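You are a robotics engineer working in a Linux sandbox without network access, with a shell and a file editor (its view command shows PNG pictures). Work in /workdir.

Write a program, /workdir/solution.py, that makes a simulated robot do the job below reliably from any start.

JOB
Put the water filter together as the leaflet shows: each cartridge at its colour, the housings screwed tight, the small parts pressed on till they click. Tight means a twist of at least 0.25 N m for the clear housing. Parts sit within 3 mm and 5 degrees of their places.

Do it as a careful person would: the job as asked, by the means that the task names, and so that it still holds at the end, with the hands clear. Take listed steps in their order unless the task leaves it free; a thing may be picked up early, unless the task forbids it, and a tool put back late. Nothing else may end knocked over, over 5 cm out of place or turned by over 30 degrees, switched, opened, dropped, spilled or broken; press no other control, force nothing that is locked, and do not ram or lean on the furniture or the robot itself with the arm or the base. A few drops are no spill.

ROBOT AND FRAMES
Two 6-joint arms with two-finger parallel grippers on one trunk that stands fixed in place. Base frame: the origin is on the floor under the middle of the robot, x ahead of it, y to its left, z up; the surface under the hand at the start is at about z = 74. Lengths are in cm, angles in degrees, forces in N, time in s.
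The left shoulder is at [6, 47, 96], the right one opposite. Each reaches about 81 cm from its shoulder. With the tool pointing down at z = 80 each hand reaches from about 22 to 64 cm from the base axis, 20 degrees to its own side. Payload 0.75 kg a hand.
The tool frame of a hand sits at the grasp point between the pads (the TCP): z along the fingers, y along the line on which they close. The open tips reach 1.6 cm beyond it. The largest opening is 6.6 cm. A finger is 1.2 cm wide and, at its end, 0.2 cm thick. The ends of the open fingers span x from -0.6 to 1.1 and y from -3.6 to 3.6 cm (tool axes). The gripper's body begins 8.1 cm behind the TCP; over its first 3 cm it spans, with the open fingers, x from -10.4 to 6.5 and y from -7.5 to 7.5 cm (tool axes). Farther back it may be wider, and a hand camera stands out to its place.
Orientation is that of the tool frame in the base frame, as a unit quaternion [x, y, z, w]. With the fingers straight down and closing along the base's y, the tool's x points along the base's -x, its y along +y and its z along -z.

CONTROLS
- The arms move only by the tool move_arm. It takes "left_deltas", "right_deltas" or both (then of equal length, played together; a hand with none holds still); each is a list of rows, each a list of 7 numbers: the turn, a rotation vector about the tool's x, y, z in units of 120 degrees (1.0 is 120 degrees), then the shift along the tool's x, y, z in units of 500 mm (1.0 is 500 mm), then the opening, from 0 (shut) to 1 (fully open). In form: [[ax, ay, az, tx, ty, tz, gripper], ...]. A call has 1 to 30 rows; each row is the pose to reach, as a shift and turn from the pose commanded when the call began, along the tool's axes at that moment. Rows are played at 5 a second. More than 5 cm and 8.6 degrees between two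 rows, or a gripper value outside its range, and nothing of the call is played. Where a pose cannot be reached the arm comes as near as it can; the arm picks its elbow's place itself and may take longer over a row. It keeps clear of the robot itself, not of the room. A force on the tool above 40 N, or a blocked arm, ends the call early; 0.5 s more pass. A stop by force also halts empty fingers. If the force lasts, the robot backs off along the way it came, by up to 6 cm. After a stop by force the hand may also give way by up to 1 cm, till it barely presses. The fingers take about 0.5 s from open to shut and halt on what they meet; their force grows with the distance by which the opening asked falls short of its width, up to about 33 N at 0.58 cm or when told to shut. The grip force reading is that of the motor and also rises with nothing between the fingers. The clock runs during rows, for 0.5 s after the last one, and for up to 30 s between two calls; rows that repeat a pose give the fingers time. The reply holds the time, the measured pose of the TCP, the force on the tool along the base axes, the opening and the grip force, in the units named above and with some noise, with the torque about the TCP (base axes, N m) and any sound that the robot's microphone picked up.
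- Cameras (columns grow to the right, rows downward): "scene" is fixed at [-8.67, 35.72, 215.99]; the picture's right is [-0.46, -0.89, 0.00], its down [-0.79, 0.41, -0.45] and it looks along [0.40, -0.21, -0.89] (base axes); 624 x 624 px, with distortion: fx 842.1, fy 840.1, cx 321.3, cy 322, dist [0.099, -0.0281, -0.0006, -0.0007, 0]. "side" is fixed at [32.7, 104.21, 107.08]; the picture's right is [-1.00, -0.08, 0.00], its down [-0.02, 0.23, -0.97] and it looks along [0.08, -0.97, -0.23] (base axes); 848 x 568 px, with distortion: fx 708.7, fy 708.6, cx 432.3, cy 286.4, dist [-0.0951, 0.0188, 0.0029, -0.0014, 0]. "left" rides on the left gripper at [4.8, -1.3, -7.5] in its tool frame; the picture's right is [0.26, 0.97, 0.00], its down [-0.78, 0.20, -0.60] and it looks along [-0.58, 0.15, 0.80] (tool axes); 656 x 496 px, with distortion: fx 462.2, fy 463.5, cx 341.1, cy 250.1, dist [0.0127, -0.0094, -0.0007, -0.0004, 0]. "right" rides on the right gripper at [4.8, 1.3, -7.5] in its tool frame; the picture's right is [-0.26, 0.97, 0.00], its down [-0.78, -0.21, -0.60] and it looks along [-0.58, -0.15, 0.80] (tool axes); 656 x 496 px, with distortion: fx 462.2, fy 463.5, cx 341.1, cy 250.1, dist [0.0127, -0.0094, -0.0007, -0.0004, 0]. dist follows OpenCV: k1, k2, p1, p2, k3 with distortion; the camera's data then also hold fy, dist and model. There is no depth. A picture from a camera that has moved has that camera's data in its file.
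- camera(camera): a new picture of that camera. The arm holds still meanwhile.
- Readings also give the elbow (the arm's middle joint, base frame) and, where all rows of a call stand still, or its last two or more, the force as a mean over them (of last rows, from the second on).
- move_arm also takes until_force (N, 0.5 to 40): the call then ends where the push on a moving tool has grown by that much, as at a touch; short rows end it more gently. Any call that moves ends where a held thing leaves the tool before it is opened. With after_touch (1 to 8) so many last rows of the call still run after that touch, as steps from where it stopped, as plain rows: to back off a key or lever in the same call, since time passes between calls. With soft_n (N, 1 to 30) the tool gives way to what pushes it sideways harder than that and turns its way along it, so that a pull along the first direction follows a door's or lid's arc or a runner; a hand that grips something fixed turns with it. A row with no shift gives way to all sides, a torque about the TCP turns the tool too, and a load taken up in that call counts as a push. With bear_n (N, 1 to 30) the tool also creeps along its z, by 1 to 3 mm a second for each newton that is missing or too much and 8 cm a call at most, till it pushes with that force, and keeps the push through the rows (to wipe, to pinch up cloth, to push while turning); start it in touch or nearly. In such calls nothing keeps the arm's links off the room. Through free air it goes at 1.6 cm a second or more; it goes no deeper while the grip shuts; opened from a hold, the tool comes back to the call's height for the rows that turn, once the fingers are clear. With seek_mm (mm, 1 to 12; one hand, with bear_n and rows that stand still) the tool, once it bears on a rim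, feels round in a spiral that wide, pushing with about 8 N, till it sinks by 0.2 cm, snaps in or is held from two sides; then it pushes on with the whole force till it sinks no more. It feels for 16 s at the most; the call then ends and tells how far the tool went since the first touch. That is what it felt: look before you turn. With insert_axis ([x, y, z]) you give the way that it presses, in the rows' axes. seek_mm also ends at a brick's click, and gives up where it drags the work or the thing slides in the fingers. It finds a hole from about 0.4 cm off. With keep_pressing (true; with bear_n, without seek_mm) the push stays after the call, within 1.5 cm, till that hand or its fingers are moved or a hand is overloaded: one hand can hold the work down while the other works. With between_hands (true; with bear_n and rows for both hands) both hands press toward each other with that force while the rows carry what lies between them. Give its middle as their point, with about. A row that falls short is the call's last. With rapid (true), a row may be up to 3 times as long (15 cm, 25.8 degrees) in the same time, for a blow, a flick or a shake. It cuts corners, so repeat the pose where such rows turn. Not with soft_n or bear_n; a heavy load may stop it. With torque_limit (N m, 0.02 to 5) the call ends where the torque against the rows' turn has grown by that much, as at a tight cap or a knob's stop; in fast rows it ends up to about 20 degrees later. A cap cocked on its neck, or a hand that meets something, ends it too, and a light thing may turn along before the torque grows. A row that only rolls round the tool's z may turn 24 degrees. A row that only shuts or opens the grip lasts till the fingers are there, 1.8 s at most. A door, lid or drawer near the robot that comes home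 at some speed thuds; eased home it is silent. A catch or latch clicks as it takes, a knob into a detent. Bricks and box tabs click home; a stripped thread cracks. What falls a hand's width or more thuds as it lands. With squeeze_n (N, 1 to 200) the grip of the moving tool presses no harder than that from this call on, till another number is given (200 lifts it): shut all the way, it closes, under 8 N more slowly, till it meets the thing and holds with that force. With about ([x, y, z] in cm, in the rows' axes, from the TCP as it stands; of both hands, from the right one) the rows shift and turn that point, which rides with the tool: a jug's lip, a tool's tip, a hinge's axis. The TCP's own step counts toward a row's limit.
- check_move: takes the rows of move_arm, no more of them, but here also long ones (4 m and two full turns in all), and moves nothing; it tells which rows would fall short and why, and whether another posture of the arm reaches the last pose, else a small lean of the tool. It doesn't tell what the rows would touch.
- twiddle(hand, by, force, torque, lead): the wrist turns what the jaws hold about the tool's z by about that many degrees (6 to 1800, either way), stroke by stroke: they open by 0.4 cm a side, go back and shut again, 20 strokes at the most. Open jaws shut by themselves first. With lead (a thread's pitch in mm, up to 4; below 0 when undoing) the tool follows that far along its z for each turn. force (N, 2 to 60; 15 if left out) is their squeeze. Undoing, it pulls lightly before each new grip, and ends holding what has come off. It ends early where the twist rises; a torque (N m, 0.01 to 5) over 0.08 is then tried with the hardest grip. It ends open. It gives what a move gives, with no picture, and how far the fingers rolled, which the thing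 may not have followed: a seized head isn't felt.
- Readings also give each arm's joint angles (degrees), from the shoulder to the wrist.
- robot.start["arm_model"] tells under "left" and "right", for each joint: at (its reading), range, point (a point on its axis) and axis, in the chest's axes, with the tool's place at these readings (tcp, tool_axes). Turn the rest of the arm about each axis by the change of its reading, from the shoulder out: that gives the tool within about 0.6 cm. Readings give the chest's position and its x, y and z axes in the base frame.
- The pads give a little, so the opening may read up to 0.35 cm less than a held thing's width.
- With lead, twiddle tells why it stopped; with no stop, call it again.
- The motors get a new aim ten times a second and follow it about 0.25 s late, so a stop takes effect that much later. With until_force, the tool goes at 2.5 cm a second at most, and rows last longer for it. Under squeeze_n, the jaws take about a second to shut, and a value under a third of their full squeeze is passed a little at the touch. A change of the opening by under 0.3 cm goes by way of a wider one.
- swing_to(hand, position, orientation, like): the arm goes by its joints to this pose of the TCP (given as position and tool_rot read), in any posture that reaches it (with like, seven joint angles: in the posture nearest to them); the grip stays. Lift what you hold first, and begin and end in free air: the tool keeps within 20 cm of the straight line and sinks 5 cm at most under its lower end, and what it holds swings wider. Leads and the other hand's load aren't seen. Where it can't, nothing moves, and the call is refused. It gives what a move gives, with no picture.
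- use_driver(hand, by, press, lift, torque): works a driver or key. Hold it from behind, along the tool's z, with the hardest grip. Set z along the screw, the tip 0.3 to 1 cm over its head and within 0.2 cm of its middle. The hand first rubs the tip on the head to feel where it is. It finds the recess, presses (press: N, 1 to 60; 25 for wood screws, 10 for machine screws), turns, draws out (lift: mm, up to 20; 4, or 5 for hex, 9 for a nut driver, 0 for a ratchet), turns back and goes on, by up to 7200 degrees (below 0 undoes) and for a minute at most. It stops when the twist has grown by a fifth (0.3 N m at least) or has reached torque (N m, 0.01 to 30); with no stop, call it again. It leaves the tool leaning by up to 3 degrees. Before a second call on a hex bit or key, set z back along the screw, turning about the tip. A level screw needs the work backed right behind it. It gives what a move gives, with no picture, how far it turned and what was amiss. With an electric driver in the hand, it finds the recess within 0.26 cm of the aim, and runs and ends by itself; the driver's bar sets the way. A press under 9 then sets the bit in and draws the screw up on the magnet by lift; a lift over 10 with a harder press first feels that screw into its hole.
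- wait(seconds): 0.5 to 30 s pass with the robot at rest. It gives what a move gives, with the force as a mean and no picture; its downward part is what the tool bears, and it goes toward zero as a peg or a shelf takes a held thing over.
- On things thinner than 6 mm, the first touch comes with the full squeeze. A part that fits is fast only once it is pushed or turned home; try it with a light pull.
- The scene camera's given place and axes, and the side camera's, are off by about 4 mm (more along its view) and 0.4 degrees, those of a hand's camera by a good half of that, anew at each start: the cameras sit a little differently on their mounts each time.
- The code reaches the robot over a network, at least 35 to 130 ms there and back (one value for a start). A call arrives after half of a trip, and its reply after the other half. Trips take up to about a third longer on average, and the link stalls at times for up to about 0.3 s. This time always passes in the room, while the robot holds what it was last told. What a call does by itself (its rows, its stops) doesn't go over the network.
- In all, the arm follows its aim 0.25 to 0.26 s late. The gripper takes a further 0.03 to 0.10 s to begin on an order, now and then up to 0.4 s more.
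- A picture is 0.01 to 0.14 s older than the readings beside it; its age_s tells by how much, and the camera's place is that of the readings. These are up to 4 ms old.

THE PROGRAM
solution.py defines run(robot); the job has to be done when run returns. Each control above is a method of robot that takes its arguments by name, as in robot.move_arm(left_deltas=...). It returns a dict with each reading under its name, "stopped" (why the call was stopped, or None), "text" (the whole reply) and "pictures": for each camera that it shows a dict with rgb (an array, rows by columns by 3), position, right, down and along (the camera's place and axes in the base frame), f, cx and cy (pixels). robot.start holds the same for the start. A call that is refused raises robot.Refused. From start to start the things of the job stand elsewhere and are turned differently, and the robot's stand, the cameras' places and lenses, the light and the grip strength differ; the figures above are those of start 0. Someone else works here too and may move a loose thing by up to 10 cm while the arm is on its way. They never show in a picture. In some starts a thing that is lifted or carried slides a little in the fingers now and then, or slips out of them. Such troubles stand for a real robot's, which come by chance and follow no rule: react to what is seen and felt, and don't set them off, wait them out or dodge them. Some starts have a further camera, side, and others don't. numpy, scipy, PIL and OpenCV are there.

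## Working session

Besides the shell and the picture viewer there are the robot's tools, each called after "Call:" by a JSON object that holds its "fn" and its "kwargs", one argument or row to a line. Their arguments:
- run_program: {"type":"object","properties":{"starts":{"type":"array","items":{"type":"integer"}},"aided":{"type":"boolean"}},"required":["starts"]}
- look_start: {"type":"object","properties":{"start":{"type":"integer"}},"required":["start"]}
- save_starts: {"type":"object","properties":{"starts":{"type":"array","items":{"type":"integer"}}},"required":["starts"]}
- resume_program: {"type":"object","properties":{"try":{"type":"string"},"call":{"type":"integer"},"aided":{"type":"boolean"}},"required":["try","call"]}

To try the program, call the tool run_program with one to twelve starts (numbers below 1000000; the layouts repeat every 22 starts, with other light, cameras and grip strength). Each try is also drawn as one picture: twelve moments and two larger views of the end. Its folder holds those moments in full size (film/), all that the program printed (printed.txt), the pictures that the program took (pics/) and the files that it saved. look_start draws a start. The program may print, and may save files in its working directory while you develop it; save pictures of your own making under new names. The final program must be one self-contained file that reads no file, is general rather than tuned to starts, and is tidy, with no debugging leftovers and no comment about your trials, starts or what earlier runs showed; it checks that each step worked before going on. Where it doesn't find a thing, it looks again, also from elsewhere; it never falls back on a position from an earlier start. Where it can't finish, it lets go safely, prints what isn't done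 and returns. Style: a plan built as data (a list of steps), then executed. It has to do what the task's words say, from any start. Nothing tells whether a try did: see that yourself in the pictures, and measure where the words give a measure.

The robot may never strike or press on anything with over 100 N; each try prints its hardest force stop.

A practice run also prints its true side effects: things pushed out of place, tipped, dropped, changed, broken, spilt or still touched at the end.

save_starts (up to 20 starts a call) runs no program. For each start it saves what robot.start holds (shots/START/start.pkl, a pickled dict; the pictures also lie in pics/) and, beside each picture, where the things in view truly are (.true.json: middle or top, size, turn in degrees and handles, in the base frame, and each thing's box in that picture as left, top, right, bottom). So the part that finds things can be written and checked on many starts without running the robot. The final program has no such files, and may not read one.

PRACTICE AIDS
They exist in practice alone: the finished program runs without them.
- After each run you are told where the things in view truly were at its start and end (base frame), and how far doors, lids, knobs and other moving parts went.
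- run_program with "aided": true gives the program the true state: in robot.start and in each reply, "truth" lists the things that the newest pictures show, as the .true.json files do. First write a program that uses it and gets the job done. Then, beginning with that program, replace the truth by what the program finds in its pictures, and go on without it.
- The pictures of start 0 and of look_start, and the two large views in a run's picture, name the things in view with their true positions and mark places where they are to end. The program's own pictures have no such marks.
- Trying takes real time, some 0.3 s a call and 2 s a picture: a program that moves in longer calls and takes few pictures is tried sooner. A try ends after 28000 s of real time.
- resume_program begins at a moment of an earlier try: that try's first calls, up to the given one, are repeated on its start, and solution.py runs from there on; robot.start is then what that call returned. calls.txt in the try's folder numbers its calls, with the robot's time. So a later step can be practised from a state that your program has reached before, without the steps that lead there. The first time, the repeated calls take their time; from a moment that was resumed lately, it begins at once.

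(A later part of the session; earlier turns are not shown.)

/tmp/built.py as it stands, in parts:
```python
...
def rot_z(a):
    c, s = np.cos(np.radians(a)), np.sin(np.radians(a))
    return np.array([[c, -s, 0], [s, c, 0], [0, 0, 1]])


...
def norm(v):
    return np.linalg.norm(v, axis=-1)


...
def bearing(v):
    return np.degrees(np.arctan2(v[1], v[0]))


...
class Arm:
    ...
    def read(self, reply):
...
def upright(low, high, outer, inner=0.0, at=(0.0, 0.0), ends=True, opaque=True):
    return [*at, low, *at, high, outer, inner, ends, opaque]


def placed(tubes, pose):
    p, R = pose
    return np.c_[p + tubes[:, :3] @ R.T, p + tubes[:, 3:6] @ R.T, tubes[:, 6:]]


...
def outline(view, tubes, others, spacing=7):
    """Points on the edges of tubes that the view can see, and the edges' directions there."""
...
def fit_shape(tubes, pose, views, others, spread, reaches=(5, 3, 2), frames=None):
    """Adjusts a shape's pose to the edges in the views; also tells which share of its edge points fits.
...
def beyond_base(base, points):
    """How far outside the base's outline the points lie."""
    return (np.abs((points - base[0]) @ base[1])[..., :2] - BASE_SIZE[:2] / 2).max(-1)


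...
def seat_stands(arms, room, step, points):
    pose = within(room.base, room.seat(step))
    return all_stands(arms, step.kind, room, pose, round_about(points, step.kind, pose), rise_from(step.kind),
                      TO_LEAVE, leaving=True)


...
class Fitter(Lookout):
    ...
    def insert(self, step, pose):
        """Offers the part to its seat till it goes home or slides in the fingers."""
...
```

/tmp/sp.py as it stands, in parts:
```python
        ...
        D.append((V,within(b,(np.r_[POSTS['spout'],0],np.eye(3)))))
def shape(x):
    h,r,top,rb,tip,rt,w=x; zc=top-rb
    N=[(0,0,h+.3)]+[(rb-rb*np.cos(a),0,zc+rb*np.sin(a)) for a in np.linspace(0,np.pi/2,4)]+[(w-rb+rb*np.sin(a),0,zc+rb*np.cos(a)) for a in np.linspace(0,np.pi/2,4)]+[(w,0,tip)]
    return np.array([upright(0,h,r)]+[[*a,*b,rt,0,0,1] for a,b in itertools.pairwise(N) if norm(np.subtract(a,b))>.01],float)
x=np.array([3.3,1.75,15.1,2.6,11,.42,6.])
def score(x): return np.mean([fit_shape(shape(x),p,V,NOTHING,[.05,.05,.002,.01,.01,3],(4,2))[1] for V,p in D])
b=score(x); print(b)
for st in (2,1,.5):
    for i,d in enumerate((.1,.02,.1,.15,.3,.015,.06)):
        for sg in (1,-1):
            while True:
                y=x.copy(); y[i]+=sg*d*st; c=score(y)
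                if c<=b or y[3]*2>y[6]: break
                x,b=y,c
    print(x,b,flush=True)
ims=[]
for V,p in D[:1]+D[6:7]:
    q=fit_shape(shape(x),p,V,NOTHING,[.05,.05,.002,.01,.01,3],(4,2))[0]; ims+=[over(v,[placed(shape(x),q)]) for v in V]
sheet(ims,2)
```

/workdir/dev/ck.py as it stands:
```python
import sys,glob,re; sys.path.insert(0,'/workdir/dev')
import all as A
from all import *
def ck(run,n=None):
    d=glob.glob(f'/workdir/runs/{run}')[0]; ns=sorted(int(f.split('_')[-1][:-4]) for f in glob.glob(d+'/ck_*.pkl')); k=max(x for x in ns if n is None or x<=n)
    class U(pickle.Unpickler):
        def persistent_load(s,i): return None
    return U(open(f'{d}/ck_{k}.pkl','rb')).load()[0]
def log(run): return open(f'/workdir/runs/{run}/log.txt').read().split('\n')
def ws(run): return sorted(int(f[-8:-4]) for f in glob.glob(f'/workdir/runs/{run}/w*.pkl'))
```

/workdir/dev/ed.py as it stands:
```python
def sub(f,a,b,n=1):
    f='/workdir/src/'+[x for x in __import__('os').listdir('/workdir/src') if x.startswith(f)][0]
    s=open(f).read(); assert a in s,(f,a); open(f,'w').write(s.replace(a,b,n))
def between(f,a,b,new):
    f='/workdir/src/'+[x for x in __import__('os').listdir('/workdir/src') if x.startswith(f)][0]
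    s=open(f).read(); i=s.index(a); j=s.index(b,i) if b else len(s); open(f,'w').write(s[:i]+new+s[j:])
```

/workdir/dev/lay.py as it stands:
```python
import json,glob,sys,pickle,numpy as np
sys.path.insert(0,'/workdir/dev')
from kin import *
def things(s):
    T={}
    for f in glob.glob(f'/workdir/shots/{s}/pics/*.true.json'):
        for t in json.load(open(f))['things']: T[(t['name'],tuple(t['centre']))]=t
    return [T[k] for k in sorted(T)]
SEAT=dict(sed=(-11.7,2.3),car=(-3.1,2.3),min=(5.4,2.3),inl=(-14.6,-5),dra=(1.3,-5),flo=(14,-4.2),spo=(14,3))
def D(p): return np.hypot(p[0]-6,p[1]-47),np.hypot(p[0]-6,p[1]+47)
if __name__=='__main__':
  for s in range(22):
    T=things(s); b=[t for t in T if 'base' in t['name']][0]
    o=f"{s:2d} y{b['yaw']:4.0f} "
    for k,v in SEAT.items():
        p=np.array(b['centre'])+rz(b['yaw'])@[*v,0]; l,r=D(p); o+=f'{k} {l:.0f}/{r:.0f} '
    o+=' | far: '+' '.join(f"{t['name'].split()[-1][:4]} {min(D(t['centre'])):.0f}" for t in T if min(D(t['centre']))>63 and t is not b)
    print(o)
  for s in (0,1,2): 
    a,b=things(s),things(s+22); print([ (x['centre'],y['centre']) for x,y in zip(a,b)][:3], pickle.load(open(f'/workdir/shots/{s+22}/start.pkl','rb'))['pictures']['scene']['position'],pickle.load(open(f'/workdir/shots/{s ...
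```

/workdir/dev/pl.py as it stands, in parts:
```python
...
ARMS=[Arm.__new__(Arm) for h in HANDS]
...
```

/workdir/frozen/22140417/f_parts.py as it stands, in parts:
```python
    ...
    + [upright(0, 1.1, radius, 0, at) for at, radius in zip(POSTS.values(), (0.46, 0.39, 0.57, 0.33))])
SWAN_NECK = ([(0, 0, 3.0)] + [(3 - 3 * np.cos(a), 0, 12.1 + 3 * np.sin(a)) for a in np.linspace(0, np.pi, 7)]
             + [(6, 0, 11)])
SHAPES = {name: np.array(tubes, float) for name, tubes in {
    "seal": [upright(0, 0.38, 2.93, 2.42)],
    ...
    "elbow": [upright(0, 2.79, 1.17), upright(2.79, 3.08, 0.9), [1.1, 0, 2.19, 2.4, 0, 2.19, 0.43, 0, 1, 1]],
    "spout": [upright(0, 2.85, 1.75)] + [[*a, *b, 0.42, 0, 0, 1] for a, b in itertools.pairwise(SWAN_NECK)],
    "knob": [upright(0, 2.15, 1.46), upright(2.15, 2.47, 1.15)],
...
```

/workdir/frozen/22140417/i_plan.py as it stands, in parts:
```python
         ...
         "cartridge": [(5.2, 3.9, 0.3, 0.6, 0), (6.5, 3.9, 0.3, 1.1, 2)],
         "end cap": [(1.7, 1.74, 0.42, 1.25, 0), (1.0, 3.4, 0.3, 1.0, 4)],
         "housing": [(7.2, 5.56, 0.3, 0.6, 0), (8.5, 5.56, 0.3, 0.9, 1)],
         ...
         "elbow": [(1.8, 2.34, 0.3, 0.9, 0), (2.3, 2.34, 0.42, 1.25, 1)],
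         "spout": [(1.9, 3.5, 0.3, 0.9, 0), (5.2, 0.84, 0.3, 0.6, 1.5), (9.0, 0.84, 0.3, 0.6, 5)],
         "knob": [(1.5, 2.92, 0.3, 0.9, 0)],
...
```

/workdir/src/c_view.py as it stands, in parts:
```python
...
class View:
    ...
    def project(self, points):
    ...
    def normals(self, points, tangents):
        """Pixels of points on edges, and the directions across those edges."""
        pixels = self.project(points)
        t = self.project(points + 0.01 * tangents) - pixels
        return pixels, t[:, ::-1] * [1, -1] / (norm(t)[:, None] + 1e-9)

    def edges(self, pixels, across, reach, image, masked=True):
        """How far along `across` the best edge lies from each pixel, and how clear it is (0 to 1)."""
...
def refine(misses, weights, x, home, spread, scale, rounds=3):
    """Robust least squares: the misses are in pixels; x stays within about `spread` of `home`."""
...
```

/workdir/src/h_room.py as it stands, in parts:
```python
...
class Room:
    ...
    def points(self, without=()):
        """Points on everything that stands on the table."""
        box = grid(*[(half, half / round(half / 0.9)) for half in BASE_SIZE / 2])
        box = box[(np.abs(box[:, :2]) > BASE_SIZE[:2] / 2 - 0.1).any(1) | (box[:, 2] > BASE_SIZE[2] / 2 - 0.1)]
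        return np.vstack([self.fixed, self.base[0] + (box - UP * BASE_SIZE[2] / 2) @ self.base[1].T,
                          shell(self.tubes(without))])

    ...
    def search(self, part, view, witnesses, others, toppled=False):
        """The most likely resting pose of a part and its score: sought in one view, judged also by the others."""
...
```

View /workdir/pics/s.png

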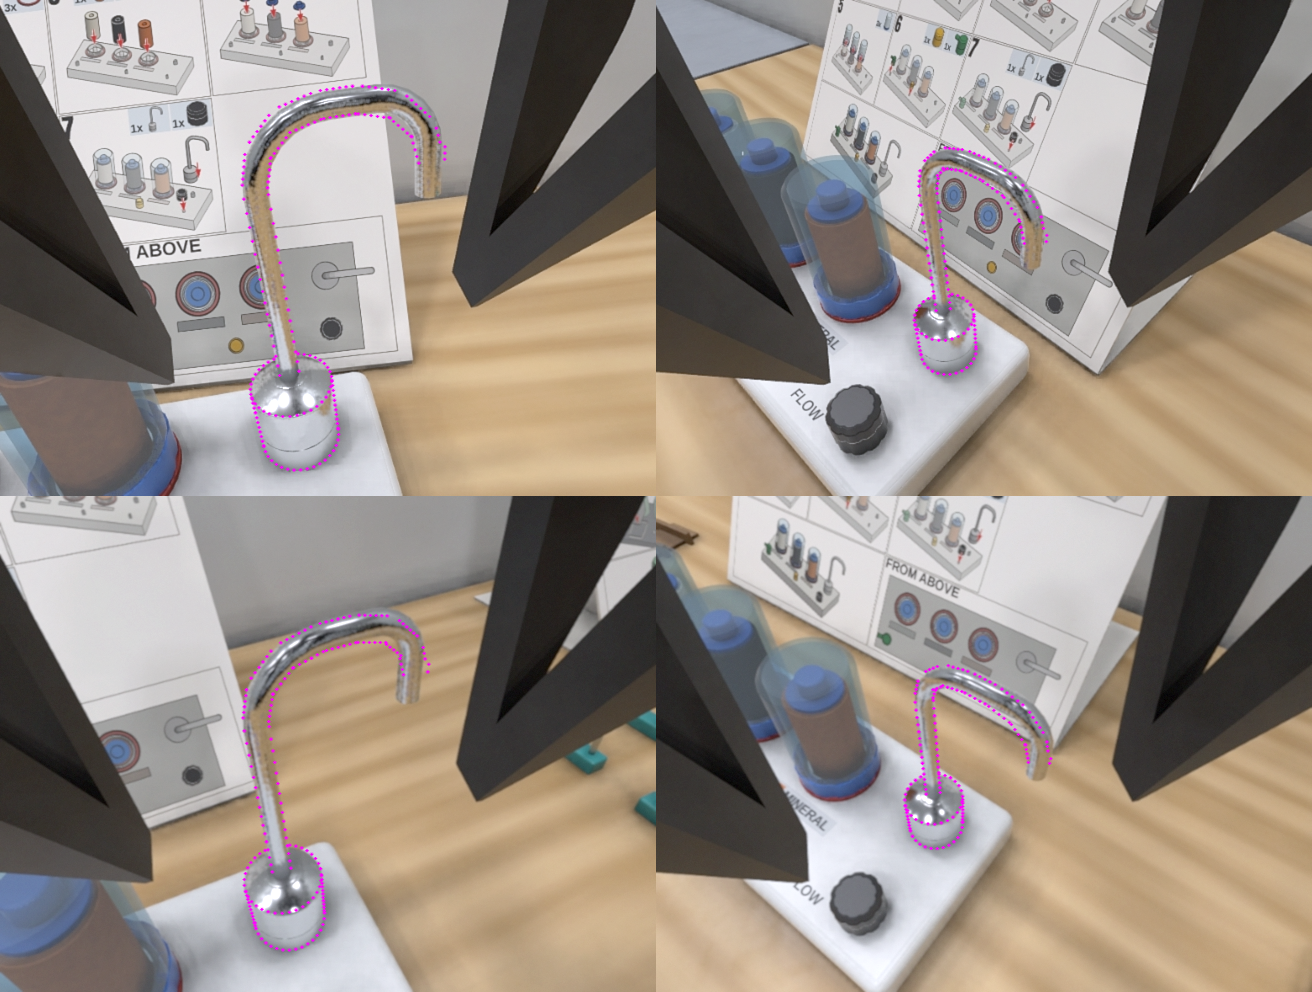

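```bash
cd /workdir; python - <<'E'
s=open('/tmp/sp.py').read()
i=s.index('def shape'); j=s.index('ims=[]')
s=s[:i]+'''def shape(x):
    N=[(0,0,3.9),(0,0,x[3])]+[(a,0,b) for a,b in x[4:-1].reshape(-1,2)]+[(x[-1],0,11.6)]
    return np.array([upright(0,x[0],x[1])]+[[*a,*b,x[2],0,0,1] for a,b in itertools.pairwise(N)],float)
x=np.array([3.4,1.77,.4,12.3, .4,13.7, 1.4,14.7, 3,15.1, 4.6,14.9, 5.6,14.2, 6,13.0, 6.])
for it,reach in enumerate((8,6,4,3,2,2)):
    P=[fit_shape(shape(x),p,V,NOTHING,[.05,.05,.002,.01,.01,3],(4,2)) for V,p in D]; print(np.mean([q for _,q in P]))
    M=[]
    for (V,_),(pose,_) in zip(D,P):
        T=placed(shape(x),pose)
        for v in V:
            for k in range(len(T)):
                pts,tg=outline(v,T[k:k+1],T,4)
                if len(pts):
                    px,ac=v.normals(pts,tg); fo,w=v.edges(px,ac,reach,v.tones); a,b=T[k,:3],T[k,3:6]; t=(pts-a)@(b-a)/norm(b-a)**2
                    M.append((v,pose,k,t,(pts-a-t[:,None]*(b-a))/T[k,6],px+ac*fo[:,None],ac,w))
    def misses(x):
        S=shape(x); o=[]
        for v,pose,k,t,u,px,ac,w in M:
            T=placed(S[k:k+1],pose)[0]; o.append(((v.project(T[:3]+t[:,None]*(T[3:6]-T[:3])+u*T[6])-px)*ac).sum(1))
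        return np.concatenate(o)
    x,_=refine(misses,np.concatenate([m[-1] for m in M])*.1,x,x.copy(),np.full(len(x),.05),reach*.6); print(x)
print([(fit_shape(shape(x),(p[0]+.3*UP,p[1]),V,NOTHING,[.15,.15,.2,.01,.01,5],(7,4,3,2))[0][0]-p[0]).round(2) for V,p in D])
'''+s[j:]
open('/tmp/sp.py','w').write(s)
E
dev/py /tmp/sp.py
```

```text
0.5898605436086655
[ 3.41  1.75  0.38 12.34  0.33 13.71  1.42 14.67  3.01 15.08  4.61 14.87  5.68 14.25  5.99 13.02  5.99]
0.5856461636722088
[ 3.42  1.75  0.38 12.36  0.29 13.72  1.42 14.66  3.01 15.07  4.61 14.86  5.72 14.27  6.   13.05  5.98]
0.5928563885390759
[ 3.42  1.76  0.38 12.36  0.29 13.73  1.42 14.66  3.01 15.07  4.62 14.87  5.73 14.28  5.99 13.07  5.98]
0.5948192961513996
[ 3.42  1.77  0.38 12.36  0.28 13.74  1.42 14.66  3.01 15.06  4.63 14.87  5.73 14.28  5.99 13.08  5.98]
0.5985578075051308
[ 3.42  1.77  0.38 12.36  0.28 13.74  1.42 14.66  3.01 15.06  4.63 14.87  5.74 14.28  5.99 13.09  5.99]
0.6019913367927074
[ 3.41  1.77  0.38 12.36  0.28 13.75  1.42 14.65  3.01 15.06  4.64 14.87  5.74 14.27  5.99 13.1   5.99]
[array([-0.04, -0.02,  0.22]), array([ 0.08, -0.04,  0.23]), array([-0.02, -0.  ,  0.2 ]), array([-0.05, -0.03,  0.26]), array([-0.05, -0.05,  0.17]), array([ 0.02, -0.01,  0.23]), array([ 0.03, -0.02,  0.12]), array([-0.06, -0.01,  0.16])]
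```

```bash
cd /workdir; for s in 46 50 53 54 57; do echo "-- $s"; grep -B5 "did not close well" runs/028_start$s/log.txt | grep -E "pick|at grasp|closed|locate" | cut -c1-130 | head -14; done
```

```text
-- 46
 282 locate blue end cap [-0.10 -0.01 -0.02] [-0.00 0.00 0.00] 0.69 0.75 1.00
 286 locate blue end cap [0.22 0.04 -0.06] [0.00 0.00 -0.00] 0.62 0.73 1.00
 289 at grasp [0.02 -0.05 0.08] [-0.12 -0.04 -0.04] [-0.50 -0.50 0.80]
 290 closed 3.23 1.74 [0.01 -0.00 0.09] [-0.02 -0.02 -0.10]
 332 locate blue end cap [-0.14 0.08 -0.03] [-0.00 0.00 -0.00] 0.77 0.77 1.00
 336 locate blue end cap [0.14 -0.01 -0.11] [-0.00 0.00 0.00] 0.81 0.73 1.00
 340 at grasp [0.07 0.04 0.11] [0.10 -0.17 -0.01] [1.90 -0.30 0.80]
 341 closed 0.00 1.74 [0.09 0.04 0.13] [0.15 -0.21 0.03]
-- 50
 243 pick blue end cap [36.03 1.73 74.00] left 1.70 48 220 0.98 True
 245 locate blue end cap [-0.13 -0.05 -0.02] [0.00 0.00 0.00] 0.66 0.75 1.00
 249 locate blue end cap [0.09 -0.13 -0.11] [0.00 -0.00 -0.00] 0.65 0.76 1.00
 251 at grasp [-0.06 -0.02 -0.06] [-0.31 0.63 0.05] [0.10 -0.10 1.40]
 252 closed 2.53 1.74 [0.01 0.00 0.02] [-0.02 0.33 0.04]
 257 pick blue end cap [36.00 1.55 73.87] left 1.70 48 220 0.98 True
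 259 locate blue end cap [-0.29 -0.47 -0.00] [-0.00 -0.00 0.00] 0.70 0.77 1.00
 263 locate blue end cap [0.01 -0.02 -0.01] [0.00 -0.00 0.00] 0.78 0.74 1.00
 266 at grasp [-0.05 0.01 0.03] [0.08 0.27 0.11] [4.20 -3.30 -3.00]
 267 closed 3.21 1.74 [-0.05 0.01 0.01] [0.09 0.27 0.12]
 272 pick blue end cap [35.71 1.06 73.85] left 1.70 48 220 0.97 True
 274 locate blue end cap [0.08 -0.01 0.00] [-0.00 -0.00 0.00] 0.69 0.76 1.00
 278 locate blue end cap [0.01 -0.05 0.02] [0.00 -0.00 -0.00] 0.68 0.76 1.00
 282 at grasp [0.09 -0.01 0.06] [-0.06 -0.13 0.05] [-3.10 3.30 1.50]
-- 53
  44 pick blue end cap [52.30 -32.58 73.50] right 1.70 26 260 0.14 False
  47 locate blue end cap [-0.01 -0.18 0.01] [-0.00 -0.00 -0.00] 0.71 0.80 1.00
  51 locate blue end cap [0.05 -0.06 0.02] [0.00 -0.00 -0.00] 0.60 0.73 1.00
  54 at grasp [0.02 -0.02 -0.01] [-0.09 0.08 -0.17] [1.70 -0.40 0.40]
  55 closed 3.23 1.74 [0.05 0.01 0.06] [-0.11 -0.03 -0.08]
  60 pick blue end cap [52.33 -32.82 73.53] right 1.70 26 260 0.14 False
  62 locate blue end cap [0.01 0.01 0.01] [-0.00 -0.00 -0.00] 0.66 0.72 1.00
  66 locate blue end cap [0.05 -0.03 -0.02] [0.00 -0.00 -0.00] 0.69 0.70 1.00
  69 at grasp [0.02 -0.02 -0.01] [-0.32 0.18 0.11] [0.90 0.60 0.40]
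  70 closed 3.21 1.74 [0.01 0.05 0.05] [-0.03 0.23 0.03]
  75 pick blue end cap [52.39 -32.84 73.52] right 1.70 26 260 0.14 False
  77 locate blue end cap [0.08 -0.08 0.01] [-0.00 -0.00 -0.00] 0.69 0.79 1.00
  81 locate blue end cap [0.04 -0.03 -0.01] [0.00 -0.00 -0.00] 0.72 0.75 1.00
  83 at grasp [0.05 0.01 0.06] [-0.06 0.04 0.01] [0.60 0.10 1.00]
-- 54
 240 pick blue end cap [36.57 8.92 74.05] left 1.70 34 190 0.30 True
 242 locate blue end cap [-0.19 0.17 -0.02] [0.00 0.00 0.00] 0.69 0.76 1.00
 246 locate blue end cap [0.01 -0.12 -0.04] [0.00 -0.00 -0.00] 0.60 0.80 1.00
 250 at grasp [-0.03 -0.10 0.15] [-0.06 -0.16 -0.08] [0.00 -1.70 -1.50]
 251 closed 2.65 1.74 [-0.07 -0.09 0.04] [0.11 -0.06 0.07]
 287 pick blue end cap [39.18 2.62 74.05] left 1.70 26 300 0.03 True
 289 locate blue end cap [0.02 0.13 -0.02] [0.00 0.00 0.00] 0.71 0.76 1.00
 293 locate blue end cap [0.09 -0.06 -0.08] [0.00 0.00 0.00] 0.76 0.78 1.00
 296 at grasp [0.07 0.03 0.01] [-0.01 -0.11 -0.07] [-2.00 3.60 1.30]
 297 closed 0.00 1.74 [0.02 0.05 0.05] [-0.14 0.01 0.05]
-- 57
 343 locate blue end cap [0.05 0.28 -0.03] [0.00 0.00 0.00] 0.68 0.74 1.00
 347 locate blue end cap [0.06 0.01 -0.12] [-0.00 0.00 -0.00] 0.75 0.73 1.00
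 350 at grasp [-0.04 0.06 0.11] [0.21 0.24 0.28] [3.40 -1.30 -2.30]
 351 closed 2.73 1.74 [-0.04 0.06 0.10] [0.27 0.20 0.19]
```

```bash
cd /workdir; grep -vE "locate|weak|found" runs/028_start53/log.txt | sed -n '1,200p' | cut -c1-150 | grep -vE "at grasp|closed" | tail -75
```

```text
  84 TROUBLE the fingers did not close well on the blue end cap
  89 too far [6.55 1.73 0.00 0.00 0.00 0.00 0.00] (right [66.52 -8.74 78.85] [-4.23 -2.66 0.00])
  89 pick blue end cap [52.51 -32.96 73.53] right 1.70 26 260 0.14 False
  98 TROUBLE the fingers did not close well on the blue end cap
 103 too far [6.55 1.73 0.00 0.00 0.00 0.00 0.00] (right [66.52 -8.74 78.85] [-4.23 -2.66 0.00])
 103 pick blue end cap [52.57 -32.98 73.54] right 1.70 26 260 0.14 False
 109 TROUBLE the blue end cap is not where it was
 114 too far [6.55 1.73 0.00 0.00 0.00 0.00 0.00] (right [66.52 -8.74 78.85] [-4.23 -2.66 0.00])
 114 pick blue end cap [55.10 -28.20 73.50] right 1.70 26 0 0.19 False
 124 TROUBLE the fingers did not close well on the blue end cap
 129 too far [6.55 1.73 0.00 0.00 0.00 0.00 0.00] (right [66.52 -8.74 78.85] [-4.23 -2.66 0.00])
 129 pick blue end cap [55.12 -28.03 73.54] right 1.70 26 0 0.18 False
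 131 TROUBLE the blue end cap is not where it was
 136 too far [6.55 1.73 0.00 0.00 0.00 0.00 0.00] (right [66.52 -8.74 78.85] [-4.23 -2.66 0.00])
 136 pick black knob [51.77 -19.97 73.50] right 1.50 18 40 0.20 False
 147 in hand [-0.06 0.01 0.02] [0.00 -0.00 -0.00] 0.44 1
 147 next stop 0.03 [29.00 -12.50 73.50] False
 150 in hand [-0.00 -0.01 0.01] [-0.00 -0.00 0.00] 0.41 1
 153 set down [0.27 0.02 0.22] [-1.60 -2.60 13.70]
 156 too far [6.55 1.73 0.00 0.00 0.00 0.00 0.00] (right [66.52 -8.74 78.85] [-4.23 -2.66 0.00])
 162 pull 0.50 [-0.76 -0.28 0.71] [8.00 7.20 4.20] 4.45
 163 pull 1.20 [-1.76 -0.67 1.26] [-15.20 -7.80 17.10] 0.01
   [164 t=279.3] stopped in row 1 (right hand): the held thing left the tool; the commanded pose is now the measured one
 170 base [0.48 0.51 0.06] -1.29 0.31
 170 too far [5.31 0.44 0.00 0.00 0.00 0.00 0.00] (right [65.67 -9.51 78.98] [-4.23 -2.67 0.00])
   [177 t=302.4] stopped in row 2 (right hand): the held thing left the tool; the commanded pose is now the measured one
 177 pull 0.50 [-0.58 -1.67 -0.05] [-3.40 -1.20 0.50] 0.00
 184 base [0.53 0.44 0.04] -1.24 0.29
 184 base [2.35 1.51 -0.04] -2.52 0.47
 184 too far [6.85 1.80 0.00 0.00 0.00 0.00 0.00] (right [66.61 -8.75 78.87] [-4.23 -2.66 0.00])
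 191 pull 0.50 [-0.71 -0.26 0.10] [16.00 11.80 -0.60] 4.67
 192 pull 1.20 [-1.51 -0.61 0.08] [15.40 11.70 -1.10] 4.65
 193 pull 1.90 [-2.17 -0.91 0.04] [15.20 11.70 -0.90] 4.62
 194 pull 2.60 [-2.89 -1.24 -0.02] [9.50 8.20 0.70] 4.46
   [195 t=331.5] stopped in row 2 (right hand): the held thing left the tool; the commanded pose is now the measured one
 195 pull 3.30 [-4.02 -1.57 0.01] [0.30 0.50 1.20] 0.00
 202 base [0.24 0.28 0.06] -0.27 0.27
 202 base [2.32 1.42 -0.06] 0.02 0.77
 202 too far [5.35 0.53 0.00 0.00 0.00 0.00 0.00] (right [65.52 -9.35 78.81] [-4.23 -2.66 0.00])
 209 pull 0.50 [-0.72 -0.34 0.08] [16.60 11.20 0.10] 4.60
 210 pull 1.20 [-1.52 -0.66 0.07] [14.70 9.50 1.10] 4.60
 211 pull 1.90 [-2.06 -0.95 0.08] [14.60 11.40 -0.70] 4.60
 212 pull 2.60 [-2.66 -1.27 0.08] [16.50 12.30 0.10] 4.60
 213 pull 3.30 [-3.31 -1.60 0.07] [14.90 11.10 0.40] 4.60
 214 pull 4.00 [-3.98 -1.93 0.06] [13.00 11.50 0.70] 4.60
 215 pull 4.70 [-4.68 -2.29 0.09] [13.80 12.00 1.10] 4.59
 222 base [-0.01 0.52 0.04] -2.41 0.66
 222 too far [0.72 0.00 0.00 0.00 0.00 0.00 0.00] (right [61.89 -11.78 78.97] [-0.84 -0.54 0.00])
 227 pull 0.50 [-1.06 -0.55 0.05] [16.80 12.00 0.40] 4.62
 234 base [-0.24 -0.04 0.01] -0.46 0.68
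 234 too far [0 0 0 0 0 0 0] False
 234 early ()
== checkpoint 234 t=387.7 real=373 ('seal', 'red', (-12.0, 2.5), 0) mem=327 cpu=33
 234 pick red seal [52.65 23.25 75.10] left 0.19 55 260 7.43 True
 239 base [0.18 -0.14 -0.02] 0.49 0.76
 252 in hand [-0.22 0.03 -0.06] [-0.99 0.64 1.47] 0.79 1
 252 next stop 4.95 [61.00 -3.70 77.09] True
 255 in hand [0.01 0.00 -0.00] [-0.00 0.00 0.00] 0.75 1
 255 TROUBLE a pose is out of reach
 259 next stop 4.98 [61.00 -3.70 77.09] True
 262 in hand [-0.01 -0.00 -0.00] [0.00 0.00 -0.00] 0.76 1
 262 TROUBLE a pose is out of reach
 266 next stop 4.97 [61.00 -3.70 77.09] True
 269 in hand [-0.00 -0.00 -0.00] [0.00 0.00 -0.00] 0.76 1
 269 TROUBLE a pose is out of reach
 273 next stop 4.97 [61.00 -3.70 77.09] True
 276 in hand [0.00 0.01 -0.03] [0.00 0.00 -0.00] 0.73 1
 276 TROUBLE a pose is out of reach
 280 next stop 5.08 [61.00 -3.70 77.09] True
 283 in hand [-0.00 -0.00 -0.01] [0.00 0.00 -0.00] 0.75 1
 283 TROUBLE a pose is out of reach
 287 TROUBLE there is no place for the red seal
 291 TROUBLE there is no place for the red seal
 295 TROUBLE there is no place for the red seal
== end t=496.9 real=497
```

```bash
cd /workdir; grep -A40 "checkpoint 896" runs/028_start61/log.txt | cut -c1-150 | grep -v locate
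```

```text
== checkpoint 896 t=1522.7 real=2114 ('spout', 'chrome', (13.5, 3.0), 0) mem=319 cpu=118
 896 pick chrome spout [43.20 -32.05 74.23] right 5.20 48 120 4.92 True
 906 at grasp [-0.00 -0.11 0.05] [-0.84 0.13 0.25] [4.40 3.20 -1.90]
 907 closed 0.78 0.84 [-0.04 -0.10 0.02] [-0.93 0.25 0.23]
 909 in hand [-0.24 0.03 -0.45] [-0.04 0.41 0.05] 0.66 1
 909 next stop 0.40 [60.93 -5.28 77.79] True
 913 in hand [0.01 -0.02 -0.03] [0.21 0.09 -0.22] 0.62 1
 918 offer [0.00 0.00 0.00] [-0.11 -0.01 0.69] 1.10 [-1.10 -1.40 4.00]
   [919 t=1565.5] heard: snap
 920 press 4 [-0.09 0.05 0.60] [-5.20 -3.80 14.40] snap
 927 base [0.04 0.01 -0.00] 0.11 0.56
 927 seated chrome spout [0.01 -0.04 0.61] [0.00 -0.00 -0.43] 0.55 0.39
 927 TROUBLE the chrome spout sits amiss
 932 pick chrome spout [60.96 -5.27 78.39] right 5.20 48 100 2.72 True
 944 at grasp [-0.07 -0.07 -0.08] [-0.17 0.01 0.06] [-4.40 -5.00 1.40]
 945 closed 0.83 0.84 [-0.06 -0.11 -0.07] [-0.19 0.03 0.02]
   [946 t=1607.7] heard: pop
 947 in hand [-0.26 -0.04 0.53] [0.41 -5.20 -0.45] 0.49 1
 947 next stop 0.29 [60.99 -5.27 77.78] True
 950 in hand [-0.03 -0.00 -0.12] [0.00 -0.00 0.00] 0.41 1
 956 offer [0.00 0.00 0.00] [0.59 -0.07 1.59] 1.10 [-2.40 -3.90 8.50]
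 959 in hand [0.34 0.04 -0.41] [-0.18 6.30 0.18] 0.51 1
 959 next stop 0.28 [60.99 -5.27 77.78] True
 962 in hand [-0.00 0.03 -0.13] [-0.00 -0.00 -0.00] 0.40 1
 964 offer [0.00 0.00 0.00] [0.56 0.18 1.77] 1.10 [0.70 -0.70 8.70]
 967 in hand [0.34 -0.04 -0.45] [0.10 4.43 -0.10] 0.50 1
 967 next stop 0.35 [60.99 -5.27 77.78] True
 970 in hand [0.00 0.00 -0.02] [-0.00 0.00 -0.00] 0.65 1
 976 offer [0.00 0.00 0.00] [0.44 0.07 1.70] 1.10 [-1.60 -1.80 9.00]
 979 in hand [-0.02 0.04 -0.08] [-0.00 0.00 -0.00] 0.40 1
 985 offer [0.08 0.00 0.00] [0.09 0.07 0.94] 1.10 [-4.70 -3.70 4.80]
 988 in hand [0.21 0.00 -0.23] [-0.24 4.21 0.36] 0.56 1
 988 next stop 0.41 [60.99 -5.27 77.78] True
 991 in hand [0.00 -0.01 -0.01] [-0.00 0.00 -0.00] 0.60 1
 997 offer [0.00 0.00 0.00] [0.55 0.04 1.74] 1.10 [-1.30 -3.30 9.10]
1002 in hand [0.18 -0.01 -0.34] [0.07 4.89 -0.07] 0.55 2
1002 next stop 1.05 [60.99 -5.27 77.78] True
```

```bash
cd /workdir; python - <<'E'
import cv2,numpy as np
ims=[]
for s in (2,3,5,9,11,12):
    im=cv2.imread(f'shots/{s}/pics/000_scene.png'); im=cv2.resize(im,(624,624))[110:560]; im=np.clip((im/np.percentile(im,99))**.8*255,0,255).astype(np.uint8); cv2.putText(im,str(s),(5,25),0,.9,(0,255,255),2); ims.append(im)
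cv2.imwrite('pics/s.png',np.vstack([np.hstack(ims[:3]),np.hstack(ims[3:])]))
E
dev/py dev/lay.py | head -22 | cut -c1-150
```

```text
 0 y -86 sed 63/83 car 68/77 min 74/72 inl 55/81 dra 65/69 flo 76/62 spo 80/68  | far: 
 1 y -90 sed 65/78 car 70/72 min 76/67 inl 57/76 dra 68/64 flo 78/57 spo 83/63  | far: cart 64 hous 72 cart 74
 2 y  92 sed 73/68 car 67/74 min 62/80 inl 80/73 dra 70/82 flo 63/91 spo 57/86  | far: cap 66 knob 69
 3 y  88 sed 71/69 car 65/75 min 61/81 inl 78/72 dra 69/83 flo 63/92 spo 56/88  | far: hous 63 spou 69
 4 y -90 sed 59/86 car 64/79 min 69/73 inl 51/84 dra 60/71 flo 70/63 spo 75/68  | far: hous 67 seal 64
 5 y  91 sed 71/71 car 66/77 min 61/83 inl 79/75 dra 69/85 flo 63/94 spo 56/89  | far: hous 64 cart 70 seal 66
 6 y -97 sed 64/87 car 67/80 min 72/74 inl 56/86 dra 63/72 flo 72/63 spo 77/68  | far: hous 67 cart 66
 7 y -89 sed 75/69 car 81/64 min 87/60 inl 67/65 dra 80/56 flo 91/51 spo 95/58  | far: hous 69 cart 64 seal 65
 8 y -87 sed 61/87 car 66/81 min 71/76 inl 54/85 dra 63/73 flo 73/65 spo 77/71  | far: hous 66
 9 y -90 sed 77/77 car 83/72 min 89/68 inl 70/73 dra 81/63 flo 91/58 spo 96/65  | far: cart 69 seal 68
10 y -94 sed 60/87 car 64/81 min 68/74 inl 52/86 dra 60/73 flo 69/63 spo 74/68  | far: hous 67 seal 66
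11 y -94 sed 66/97 car 68/91 min 72/84 inl 58/96 dra 63/83 flo 71/73 spo 77/79  | far: hous 64 hous 66 cart 64
12 y -93 sed 65/87 car 69/81 min 73/75 inl 57/85 dra 65/72 flo 74/64 spo 79/70  | far: hous 70 cart 76
13 y -94 sed 65/81 car 69/74 min 74/68 inl 57/79 dra 66/66 flo 75/58 spo 80/64  | far: cart 63 seal 64
14 y -91 sed 75/74 car 80/69 min 86/64 inl 67/71 dra 78/60 flo 89/55 spo 93/62  | far: hous 69 cart 64
15 y -92 sed 64/79 car 69/72 min 75/67 inl 57/76 dra 67/64 flo 77/56 spo 82/62  | far: hous 67 cart 70 seal 67
16 y -97 sed 73/75 car 77/69 min 83/63 inl 65/73 dra 75/60 flo 84/53 spo 89/59  | far: cart 67 cart 74
17 y -94 sed 62/87 car 65/80 min 70/74 inl 54/86 dra 62/72 flo 70/63 spo 76/69  | far: hous 67
18 y -89 sed 71/69 car 78/64 min 84/60 inl 64/66 dra 77/55 flo 88/50 spo 92/57  | far: hous 66 cart 64 seal 69
19 y -90 sed 61/88 car 65/82 min 70/76 inl 53/86 dra 61/74 flo 70/65 spo 76/71  | far: hous 63 seal 68
20 y -94 sed 74/73 car 79/67 min 85/63 inl 66/70 dra 77/59 flo 87/53 spo 92/59  | far: hous 72 cart 71 seal 66
21 y -90 sed 60/86 car 64/80 min 69/74 inl 52/84 dra 61/72 flo 70/63 spo 75/69  | far: hous 66 cart 70
```

View /workdir/pics/s.png

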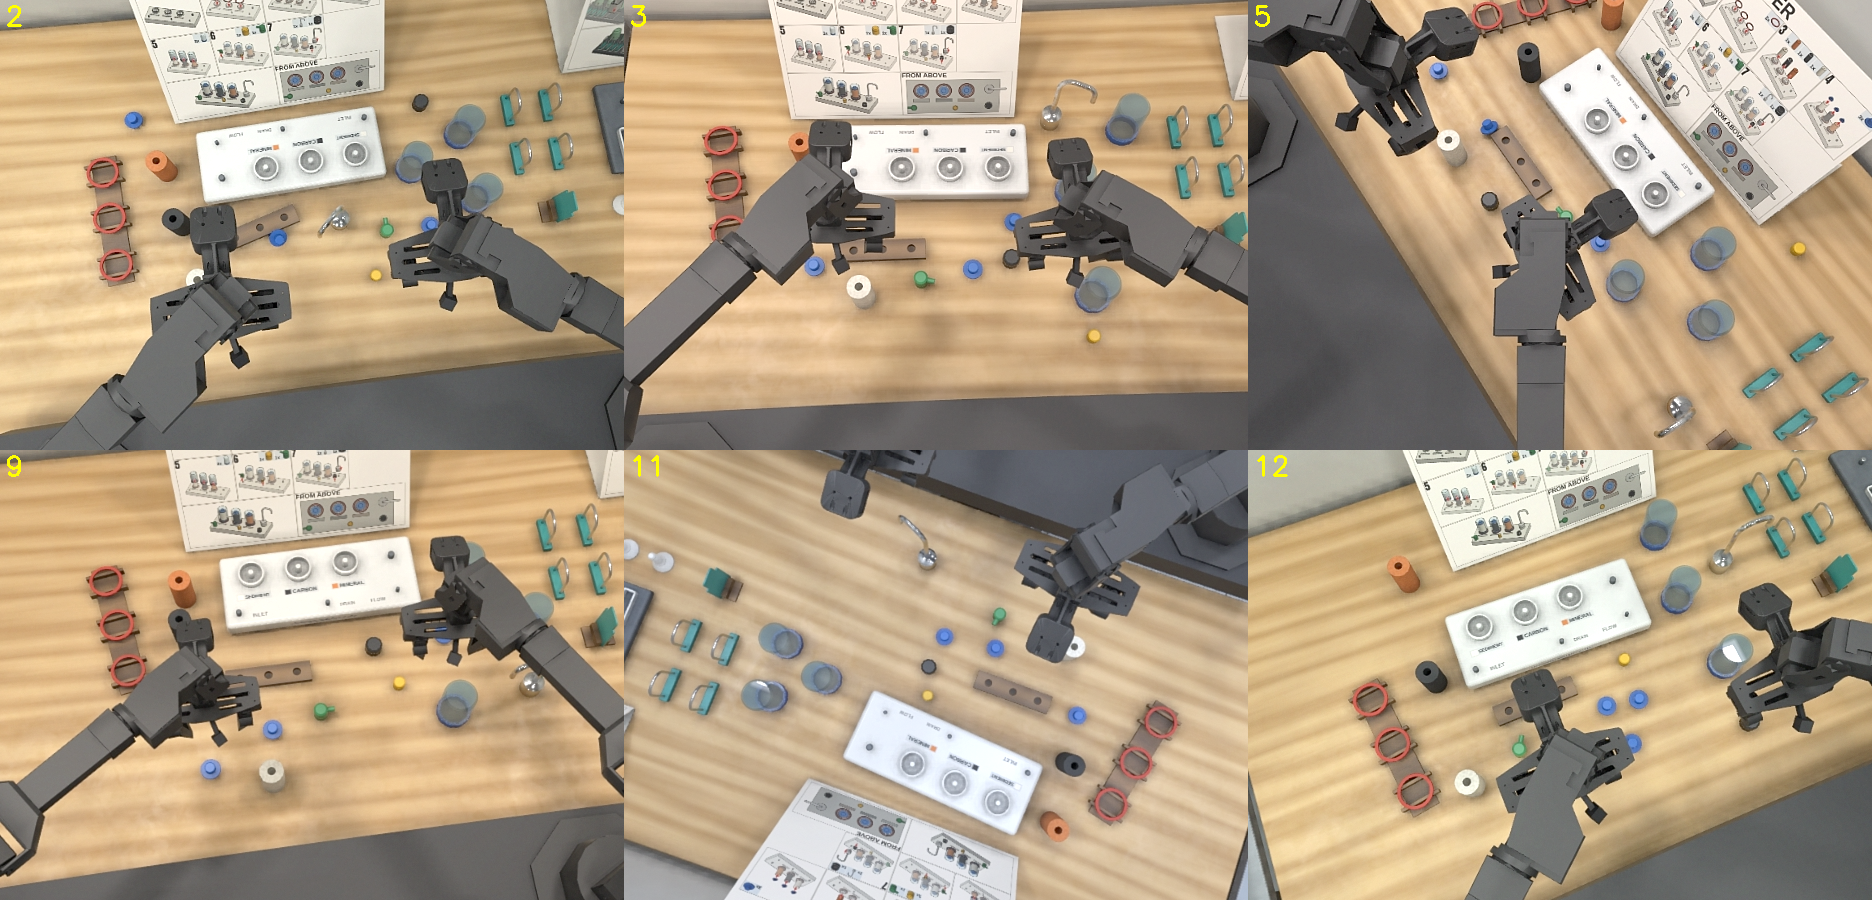

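```bash
cd /workdir; python - <<'E'
import sys; sys.path.insert(0,'dev')
from ed import *
between('f_','SWAN_NECK = ','SHAPES = ','''SWAN_NECK = [(x, 0, z) for x, z in ((0, 3.9), (0, 12.35), (0.3, 13.75), (1.4, 14.65), (3, 15.05), (4.65, 14.85),
                                    (5.75, 14.25), (6, 13.1), (6, 11.6))]
''')
sub('f_','[upright(0, 2.85, 1.75)] + [[*a, *b, 0.42,','[upright(0, 3.41, 1.77)] + [[*a, *b, 0.39,')
sub('i_','"end cap": [(1.7, 1.74','"end cap": [(1.95, 1.74')
sub('i_','"spout": [(1.9, 3.5, 0.3, 0.9, 0), (5.2, 0.84, 0.3, 0.6, 1.5), (9.0, 0.84, 0.3, 0.6, 5)]','"spout": [(2.3, 3.5, 0.3, 0.9, 0), (5.4, 0.8, 0.3, 0.6, 2), (9.0, 0.8, 0.3, 0.6, 5)]')
E
cat > /tmp/fm.py <<'E'
from ck import *
from pl import ARMS
f=ck('028_start46',44); room=f.room; b0=room.base; print(b0[0],bearing(b0[1][:,0]))
for p in room.parts: p.pose=None
low=room.fixed[room.fixed[:,2]<b0[0][2]]
for k,at in enumerate(SOCKETS):
    p=[p for p in room.parts if p.kind=='housing'][k]; p.seat=(np.r_[at,.4],np.eye(3))
for dyaw in (-10,-5,0,5,10,15):
  print('dyaw',dyaw)
  for dx in (0,-2,-4,-6):
    o=f'  dx {dx:2d}:'
    for dy in (-12,-8,-4,0,4,8,12):
        room.base=(b0[0]+[dx,dy,0],rot_z(dyaw)@b0[1]); g=beyond_base(room.base,low).min()
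        if g<0: o+='      ---     |'; continue
        pts=room.points(); c=[seat_stands(ARMS,room,Step(k,'',POSTS[k],y),pts) for k,y in (('drain cap',0),('elbow',180))]
        o+=' '.join(f"{x.min():4.1f}{'LR'[np.unravel_index(x.argmin(),x.shape)[0]]}{TILTS[np.unravel_index(x.argmin(),x.shape)[1]%12]:<2d}" if x.min()<99 else '   .   ' for x in c)[:15].ljust(14)+'|'
    print(o,flush=True)
E
dev/py /tmp/fm.py
```

```text
[60.38  8.7  77.67] 92.36278469381148
dyaw -10
  dx  0:      ---     |   .     0.2R41|      ---     |      ---     |      ---     |      ---     |   .       .   |
  dx -2:   .     0.1R26|   .     0.1R34|   .     0.2R34|   .     0.2R41|      ---     |      ---     |      ---     |
  dx -4:      ---     |      ---     |      ---     |      ---     |      ---     |      ---     |      ---     |
  dx -6:      ---     |      ---     |      ---     |      ---     |      ---     |      ---     |      ---     |
dyaw -5
  dx  0:   .     0.2R41|   .     0.2R41|      ---     |      ---     |   .     0.4R61|   .     4.5R61|   .       .   |
  dx -2:   .     0.1R34|   .     0.2R41|   .     0.2R41|   .     0.3R48|   .     0.3R-5|      ---     |      ---     |
  dx -4:      ---     |      ---     |      ---     |      ---     |      ---     |      ---     |      ---     |
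  dx -6:      ---     |      ---     |      ---     |      ---     |      ---     |      ---     |      ---     |
dyaw 0
  dx  0:   .     0.4R41|   .     0.3R55|   .     0.3R-5|   .     0.5R61|   .     3.0R61|   .       .   |   .       .   |
  dx -2:      ---     |      ---     |      ---     |   .     0.3R-5|   .     0.6R61|   .     4.3R61|   .       .   |
  dx -4:      ---     |      ---     |      ---     |      ---     |      ---     |      ---     |      ---     |
  dx -6:      ---     |      ---     |      ---     |      ---     |      ---     |      ---     |      ---     |
dyaw 5
  dx  0:   .     0.9R48|   .     0.3R55|   .     1.6R61|      ---     |   .       .   |      ---     |      ---     |
  dx -2:      ---     |      ---     |      ---     |      ---     |   .     3.0R61|   .       .   | 5.7L55    .   |
  dx -4:      ---     |      ---     |      ---     |      ---     |      ---     |      ---     |      ---     |
  dx -6:      ---     |      ---     |      ---     |      ---     |      ---     |      ---     |      ---     |
dyaw 10
  dx  0:      ---     |      ---     |      ---     |      ---     |      ---     |      ---     |      ---     |
  dx -2:      ---     |      ---     |      ---     |      ---     |   .       .   | 3.6L55    .   | 3.4L55    .   |
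  dx -4:      ---     |      ---     |      ---     |      ---     |      ---     |      ---     |      ---     |
  dx -6:      ---     |      ---     |      ---     |      ---     |      ---     |      ---     |      ---     |
dyaw 15
  dx  0:      ---     |      ---     |      ---     |      ---     |      ---     |      ---     |      ---     |
  dx -2:      ---     |      ---     |      ---     |      ---     |   .       .   |      ---     |      ---     |
  dx -4:      ---     |      ---     |      ---     |      ---     |      ---     |      ---     | 0.8L55    .   |
  dx -6:      ---     |      ---     |      ---     |      ---     |      ---     |      ---     |      ---     |
```

```bash
cd /workdir; cat > dev/stats.py <<'E'
import sys,glob,re,collections,numpy as np
np.set_printoptions(precision=2,suppress=True,linewidth=200)
S=collections.defaultdict(list)
def nums(l): return [float(x) for x in re.findall(r'-?\d+\.\d+',l)]
def q(v): return np.percentile(v,[0,2,10,50,90,98,100])
for f in sorted(glob.glob(f'/workdir/runs/{sys.argv[1]}*/log.txt')):
    kind=''
    for l in open(f):
        w=l.split(); 
        if len(w)<3: continue
        x=nums(l)
        if w[1]=='pick': kind=w[3][:5]
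        if w[1]=='base': S['base share'].append(x[4]); S['base shift'].append(np.hypot(x[0],x[1]))
        if w[1]=='locate': S['locate share '+w[3][:5]].append(x[6]); S['locate score '+w[3][:5]].append(x[7])
        if w[1]=='seated': S['seated share '+w[3][:5]].append(x[6]); S['seated xy '+w[3][:5]].append(np.hypot(x[0],x[1]))
        if w[1:3]==['in','hand']: S['held share '+kind].append(x[6])
        if w[1]=='offer': S['offers '+kind].append(np.hypot(x[0],x[1]))
        if w[1]=='found': S['found '+w[3][:5]].append(x[0])
for k in sorted(S):
    if len(sys.argv)<3 or re.search(sys.argv[2],k): print(k.ljust(20),len(S[k]),q(S[k]))
E
dev/py dev/stats.py 028; grep -h "weak" runs/028*/log.txt | awk '{print $3,$4,($5<0.3?"gone":"")}' | sort | uniq -c; grep -h "TROUBLE some" -B4 runs/028_start59/log.txt | cut -c1-120
```

```text
base share           295 [0.27 0.45 0.52 0.64 0.76 0.8  0.85]
base shift           295 [0.   0.   0.01 0.04 0.12 0.32 2.79]
found cartr          30 [0.43 0.45 0.5  0.73 0.82 0.86 0.91]
found drain          10 [0.49 0.49 0.51 0.62 0.81 0.83 0.84]
found elbow          10 [0.34 0.35 0.39 0.58 0.68 0.68 0.68]
found end            55 [0.   0.   0.   0.65 0.78 0.81 0.84]
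found housi          30 [0.49 0.5  0.51 0.7  0.75 0.76 0.77]
found knob           10 [0.46 0.47 0.53 0.62 0.69 0.69 0.69]
found seal           30 [0.45 0.45 0.5  0.64 0.76 0.78 0.8 ]
found spout          10 [0.21 0.21 0.22 0.26 0.32 0.35 0.36]
held share cartr     84 [0.52 0.58 0.6  0.7  0.79 0.82 0.82]
held share drain     24 [0.52 0.52 0.56 0.61 0.69 0.69 0.69]
held share elbow     25 [0.45 0.46 0.48 0.54 0.6  0.61 0.61]
held share end       90 [0.39 0.5  0.52 0.59 0.64 0.67 0.69]
held share housi     91 [0.34 0.37 0.45 0.52 0.61 0.65 0.67]
held share knob      22 [0.38 0.38 0.39 0.44 0.46 0.49 0.49]
held share seal      109 [0.31 0.33 0.43 0.75 0.82 0.89 0.89]
held share spout     298 [0.35 0.43 0.49 0.59 0.67 0.71 0.78]
locate score cartr   54 [0.29 0.43 0.68 0.81 0.9  0.93 0.94]
locate score drain   20 [0.57 0.59 0.63 0.72 0.79 0.83 0.84]
locate score elbow   27 [0.57 0.57 0.58 0.65 0.72 0.76 0.77]
locate score end     110 [0.   0.47 0.7  0.76 0.82 0.84 0.85]
locate score housi   66 [0.34 0.41 0.48 0.64 0.73 0.76 0.8 ]
locate score knob    18 [0.4  0.4  0.45 0.51 0.6  0.62 0.63]
locate score seal    79 [0.22 0.24 0.73 0.84 0.92 0.95 0.96]
locate score spout   102 [0.23 0.26 0.32 0.42 0.51 0.63 0.65]
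locate share cartr   54 [0.49 0.5  0.55 0.71 0.83 0.85 0.87]
locate share drain   20 [0.48 0.48 0.5  0.61 0.68 0.72 0.73]
locate share elbow   27 [0.37 0.39 0.46 0.66 0.71 0.72 0.73]
locate share end     110 [0.24 0.29 0.6  0.7  0.8  0.84 0.87]
locate share housi   66 [0.45 0.53 0.62 0.68 0.73 0.76 0.77]
locate share knob    18 [0.41 0.43 0.48 0.56 0.61 0.63 0.63]
locate share seal    79 [0.48 0.51 0.6  0.75 0.87 0.91 0.92]
locate share spout   102 [0.41 0.45 0.5  0.59 0.63 0.65 0.66]
offers cartr         29 [0.   0.   0.   0.   0.   0.09 0.1 ]
offers drain         13 [0.   0.   0.   0.   0.08 0.09 0.1 ]
offers elbow         11 [0.   0.   0.   0.   0.   0.06 0.08]
offers end           28 [0.   0.   0.   0.   0.   0.08 0.08]
offers housi         24 [0. 0. 0. 0. 0. 0. 0.]
offers knob          12 [0.  0.  0.  0.  0.1 0.1 0.1]
offers spout         177 [0.   0.   0.   0.   0.1  0.15 0.21]
seated share cartr   27 [0.62 0.63 0.68 0.83 0.89 0.9  0.9 ]
seated share drain   9 [0.58 0.58 0.6  0.66 0.68 0.69 0.69]
seated share elbow   10 [0.62 0.63 0.66 0.68 0.72 0.74 0.74]
seated share end     26 [0.79 0.79 0.8  0.84 0.91 0.92 0.92]
seated share housi   96 [0.5  0.53 0.58 0.64 0.68 0.7  0.72]
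seated share knob    8 [0.54 0.54 0.55 0.61 0.66 0.67 0.67]
seated share seal    27 [0.66 0.67 0.69 0.72 0.77 0.78 0.78]
seated share spout   38 [0.5  0.52 0.55 0.59 0.64 0.65 0.66]
seated xy cartr      27 [0.   0.01 0.01 0.04 0.07 0.1  0.12]
seated xy drain      9 [0.01 0.02 0.02 0.03 0.05 0.05 0.05]
seated xy elbow      10 [0.01 0.01 0.03 0.05 0.07 0.07 0.07]
seated xy end        26 [0.02 0.02 0.03 0.09 0.14 0.16 0.18]
seated xy housi      96 [0.   0.01 0.02 0.05 0.1  0.19 0.24]
seated xy knob       8 [0.01 0.01 0.02 0.03 0.05 0.06 0.06]
seated xy seal       27 [0.   0.01 0.01 0.04 0.09 0.11 0.13]
seated xy spout      38 [0.   0.01 0.02 0.04 0.06 0.08 0.1 ]
      8 blue end 
     40 chrome spout 
      1 red seal 
  44 pick red seal [54.40 37.58 75.76] left 0.19 34 100 0.38 True
  48 base [-0.06 0.04 0.03] -0.13 0.67
  50 locate red seal [0.02 -0.31 -0.04] [-0.00 0.00 0.00] 0.75 0.88 1.00
  51     weak blue end cap 0.00
  51 TROUBLE something has been moved
```

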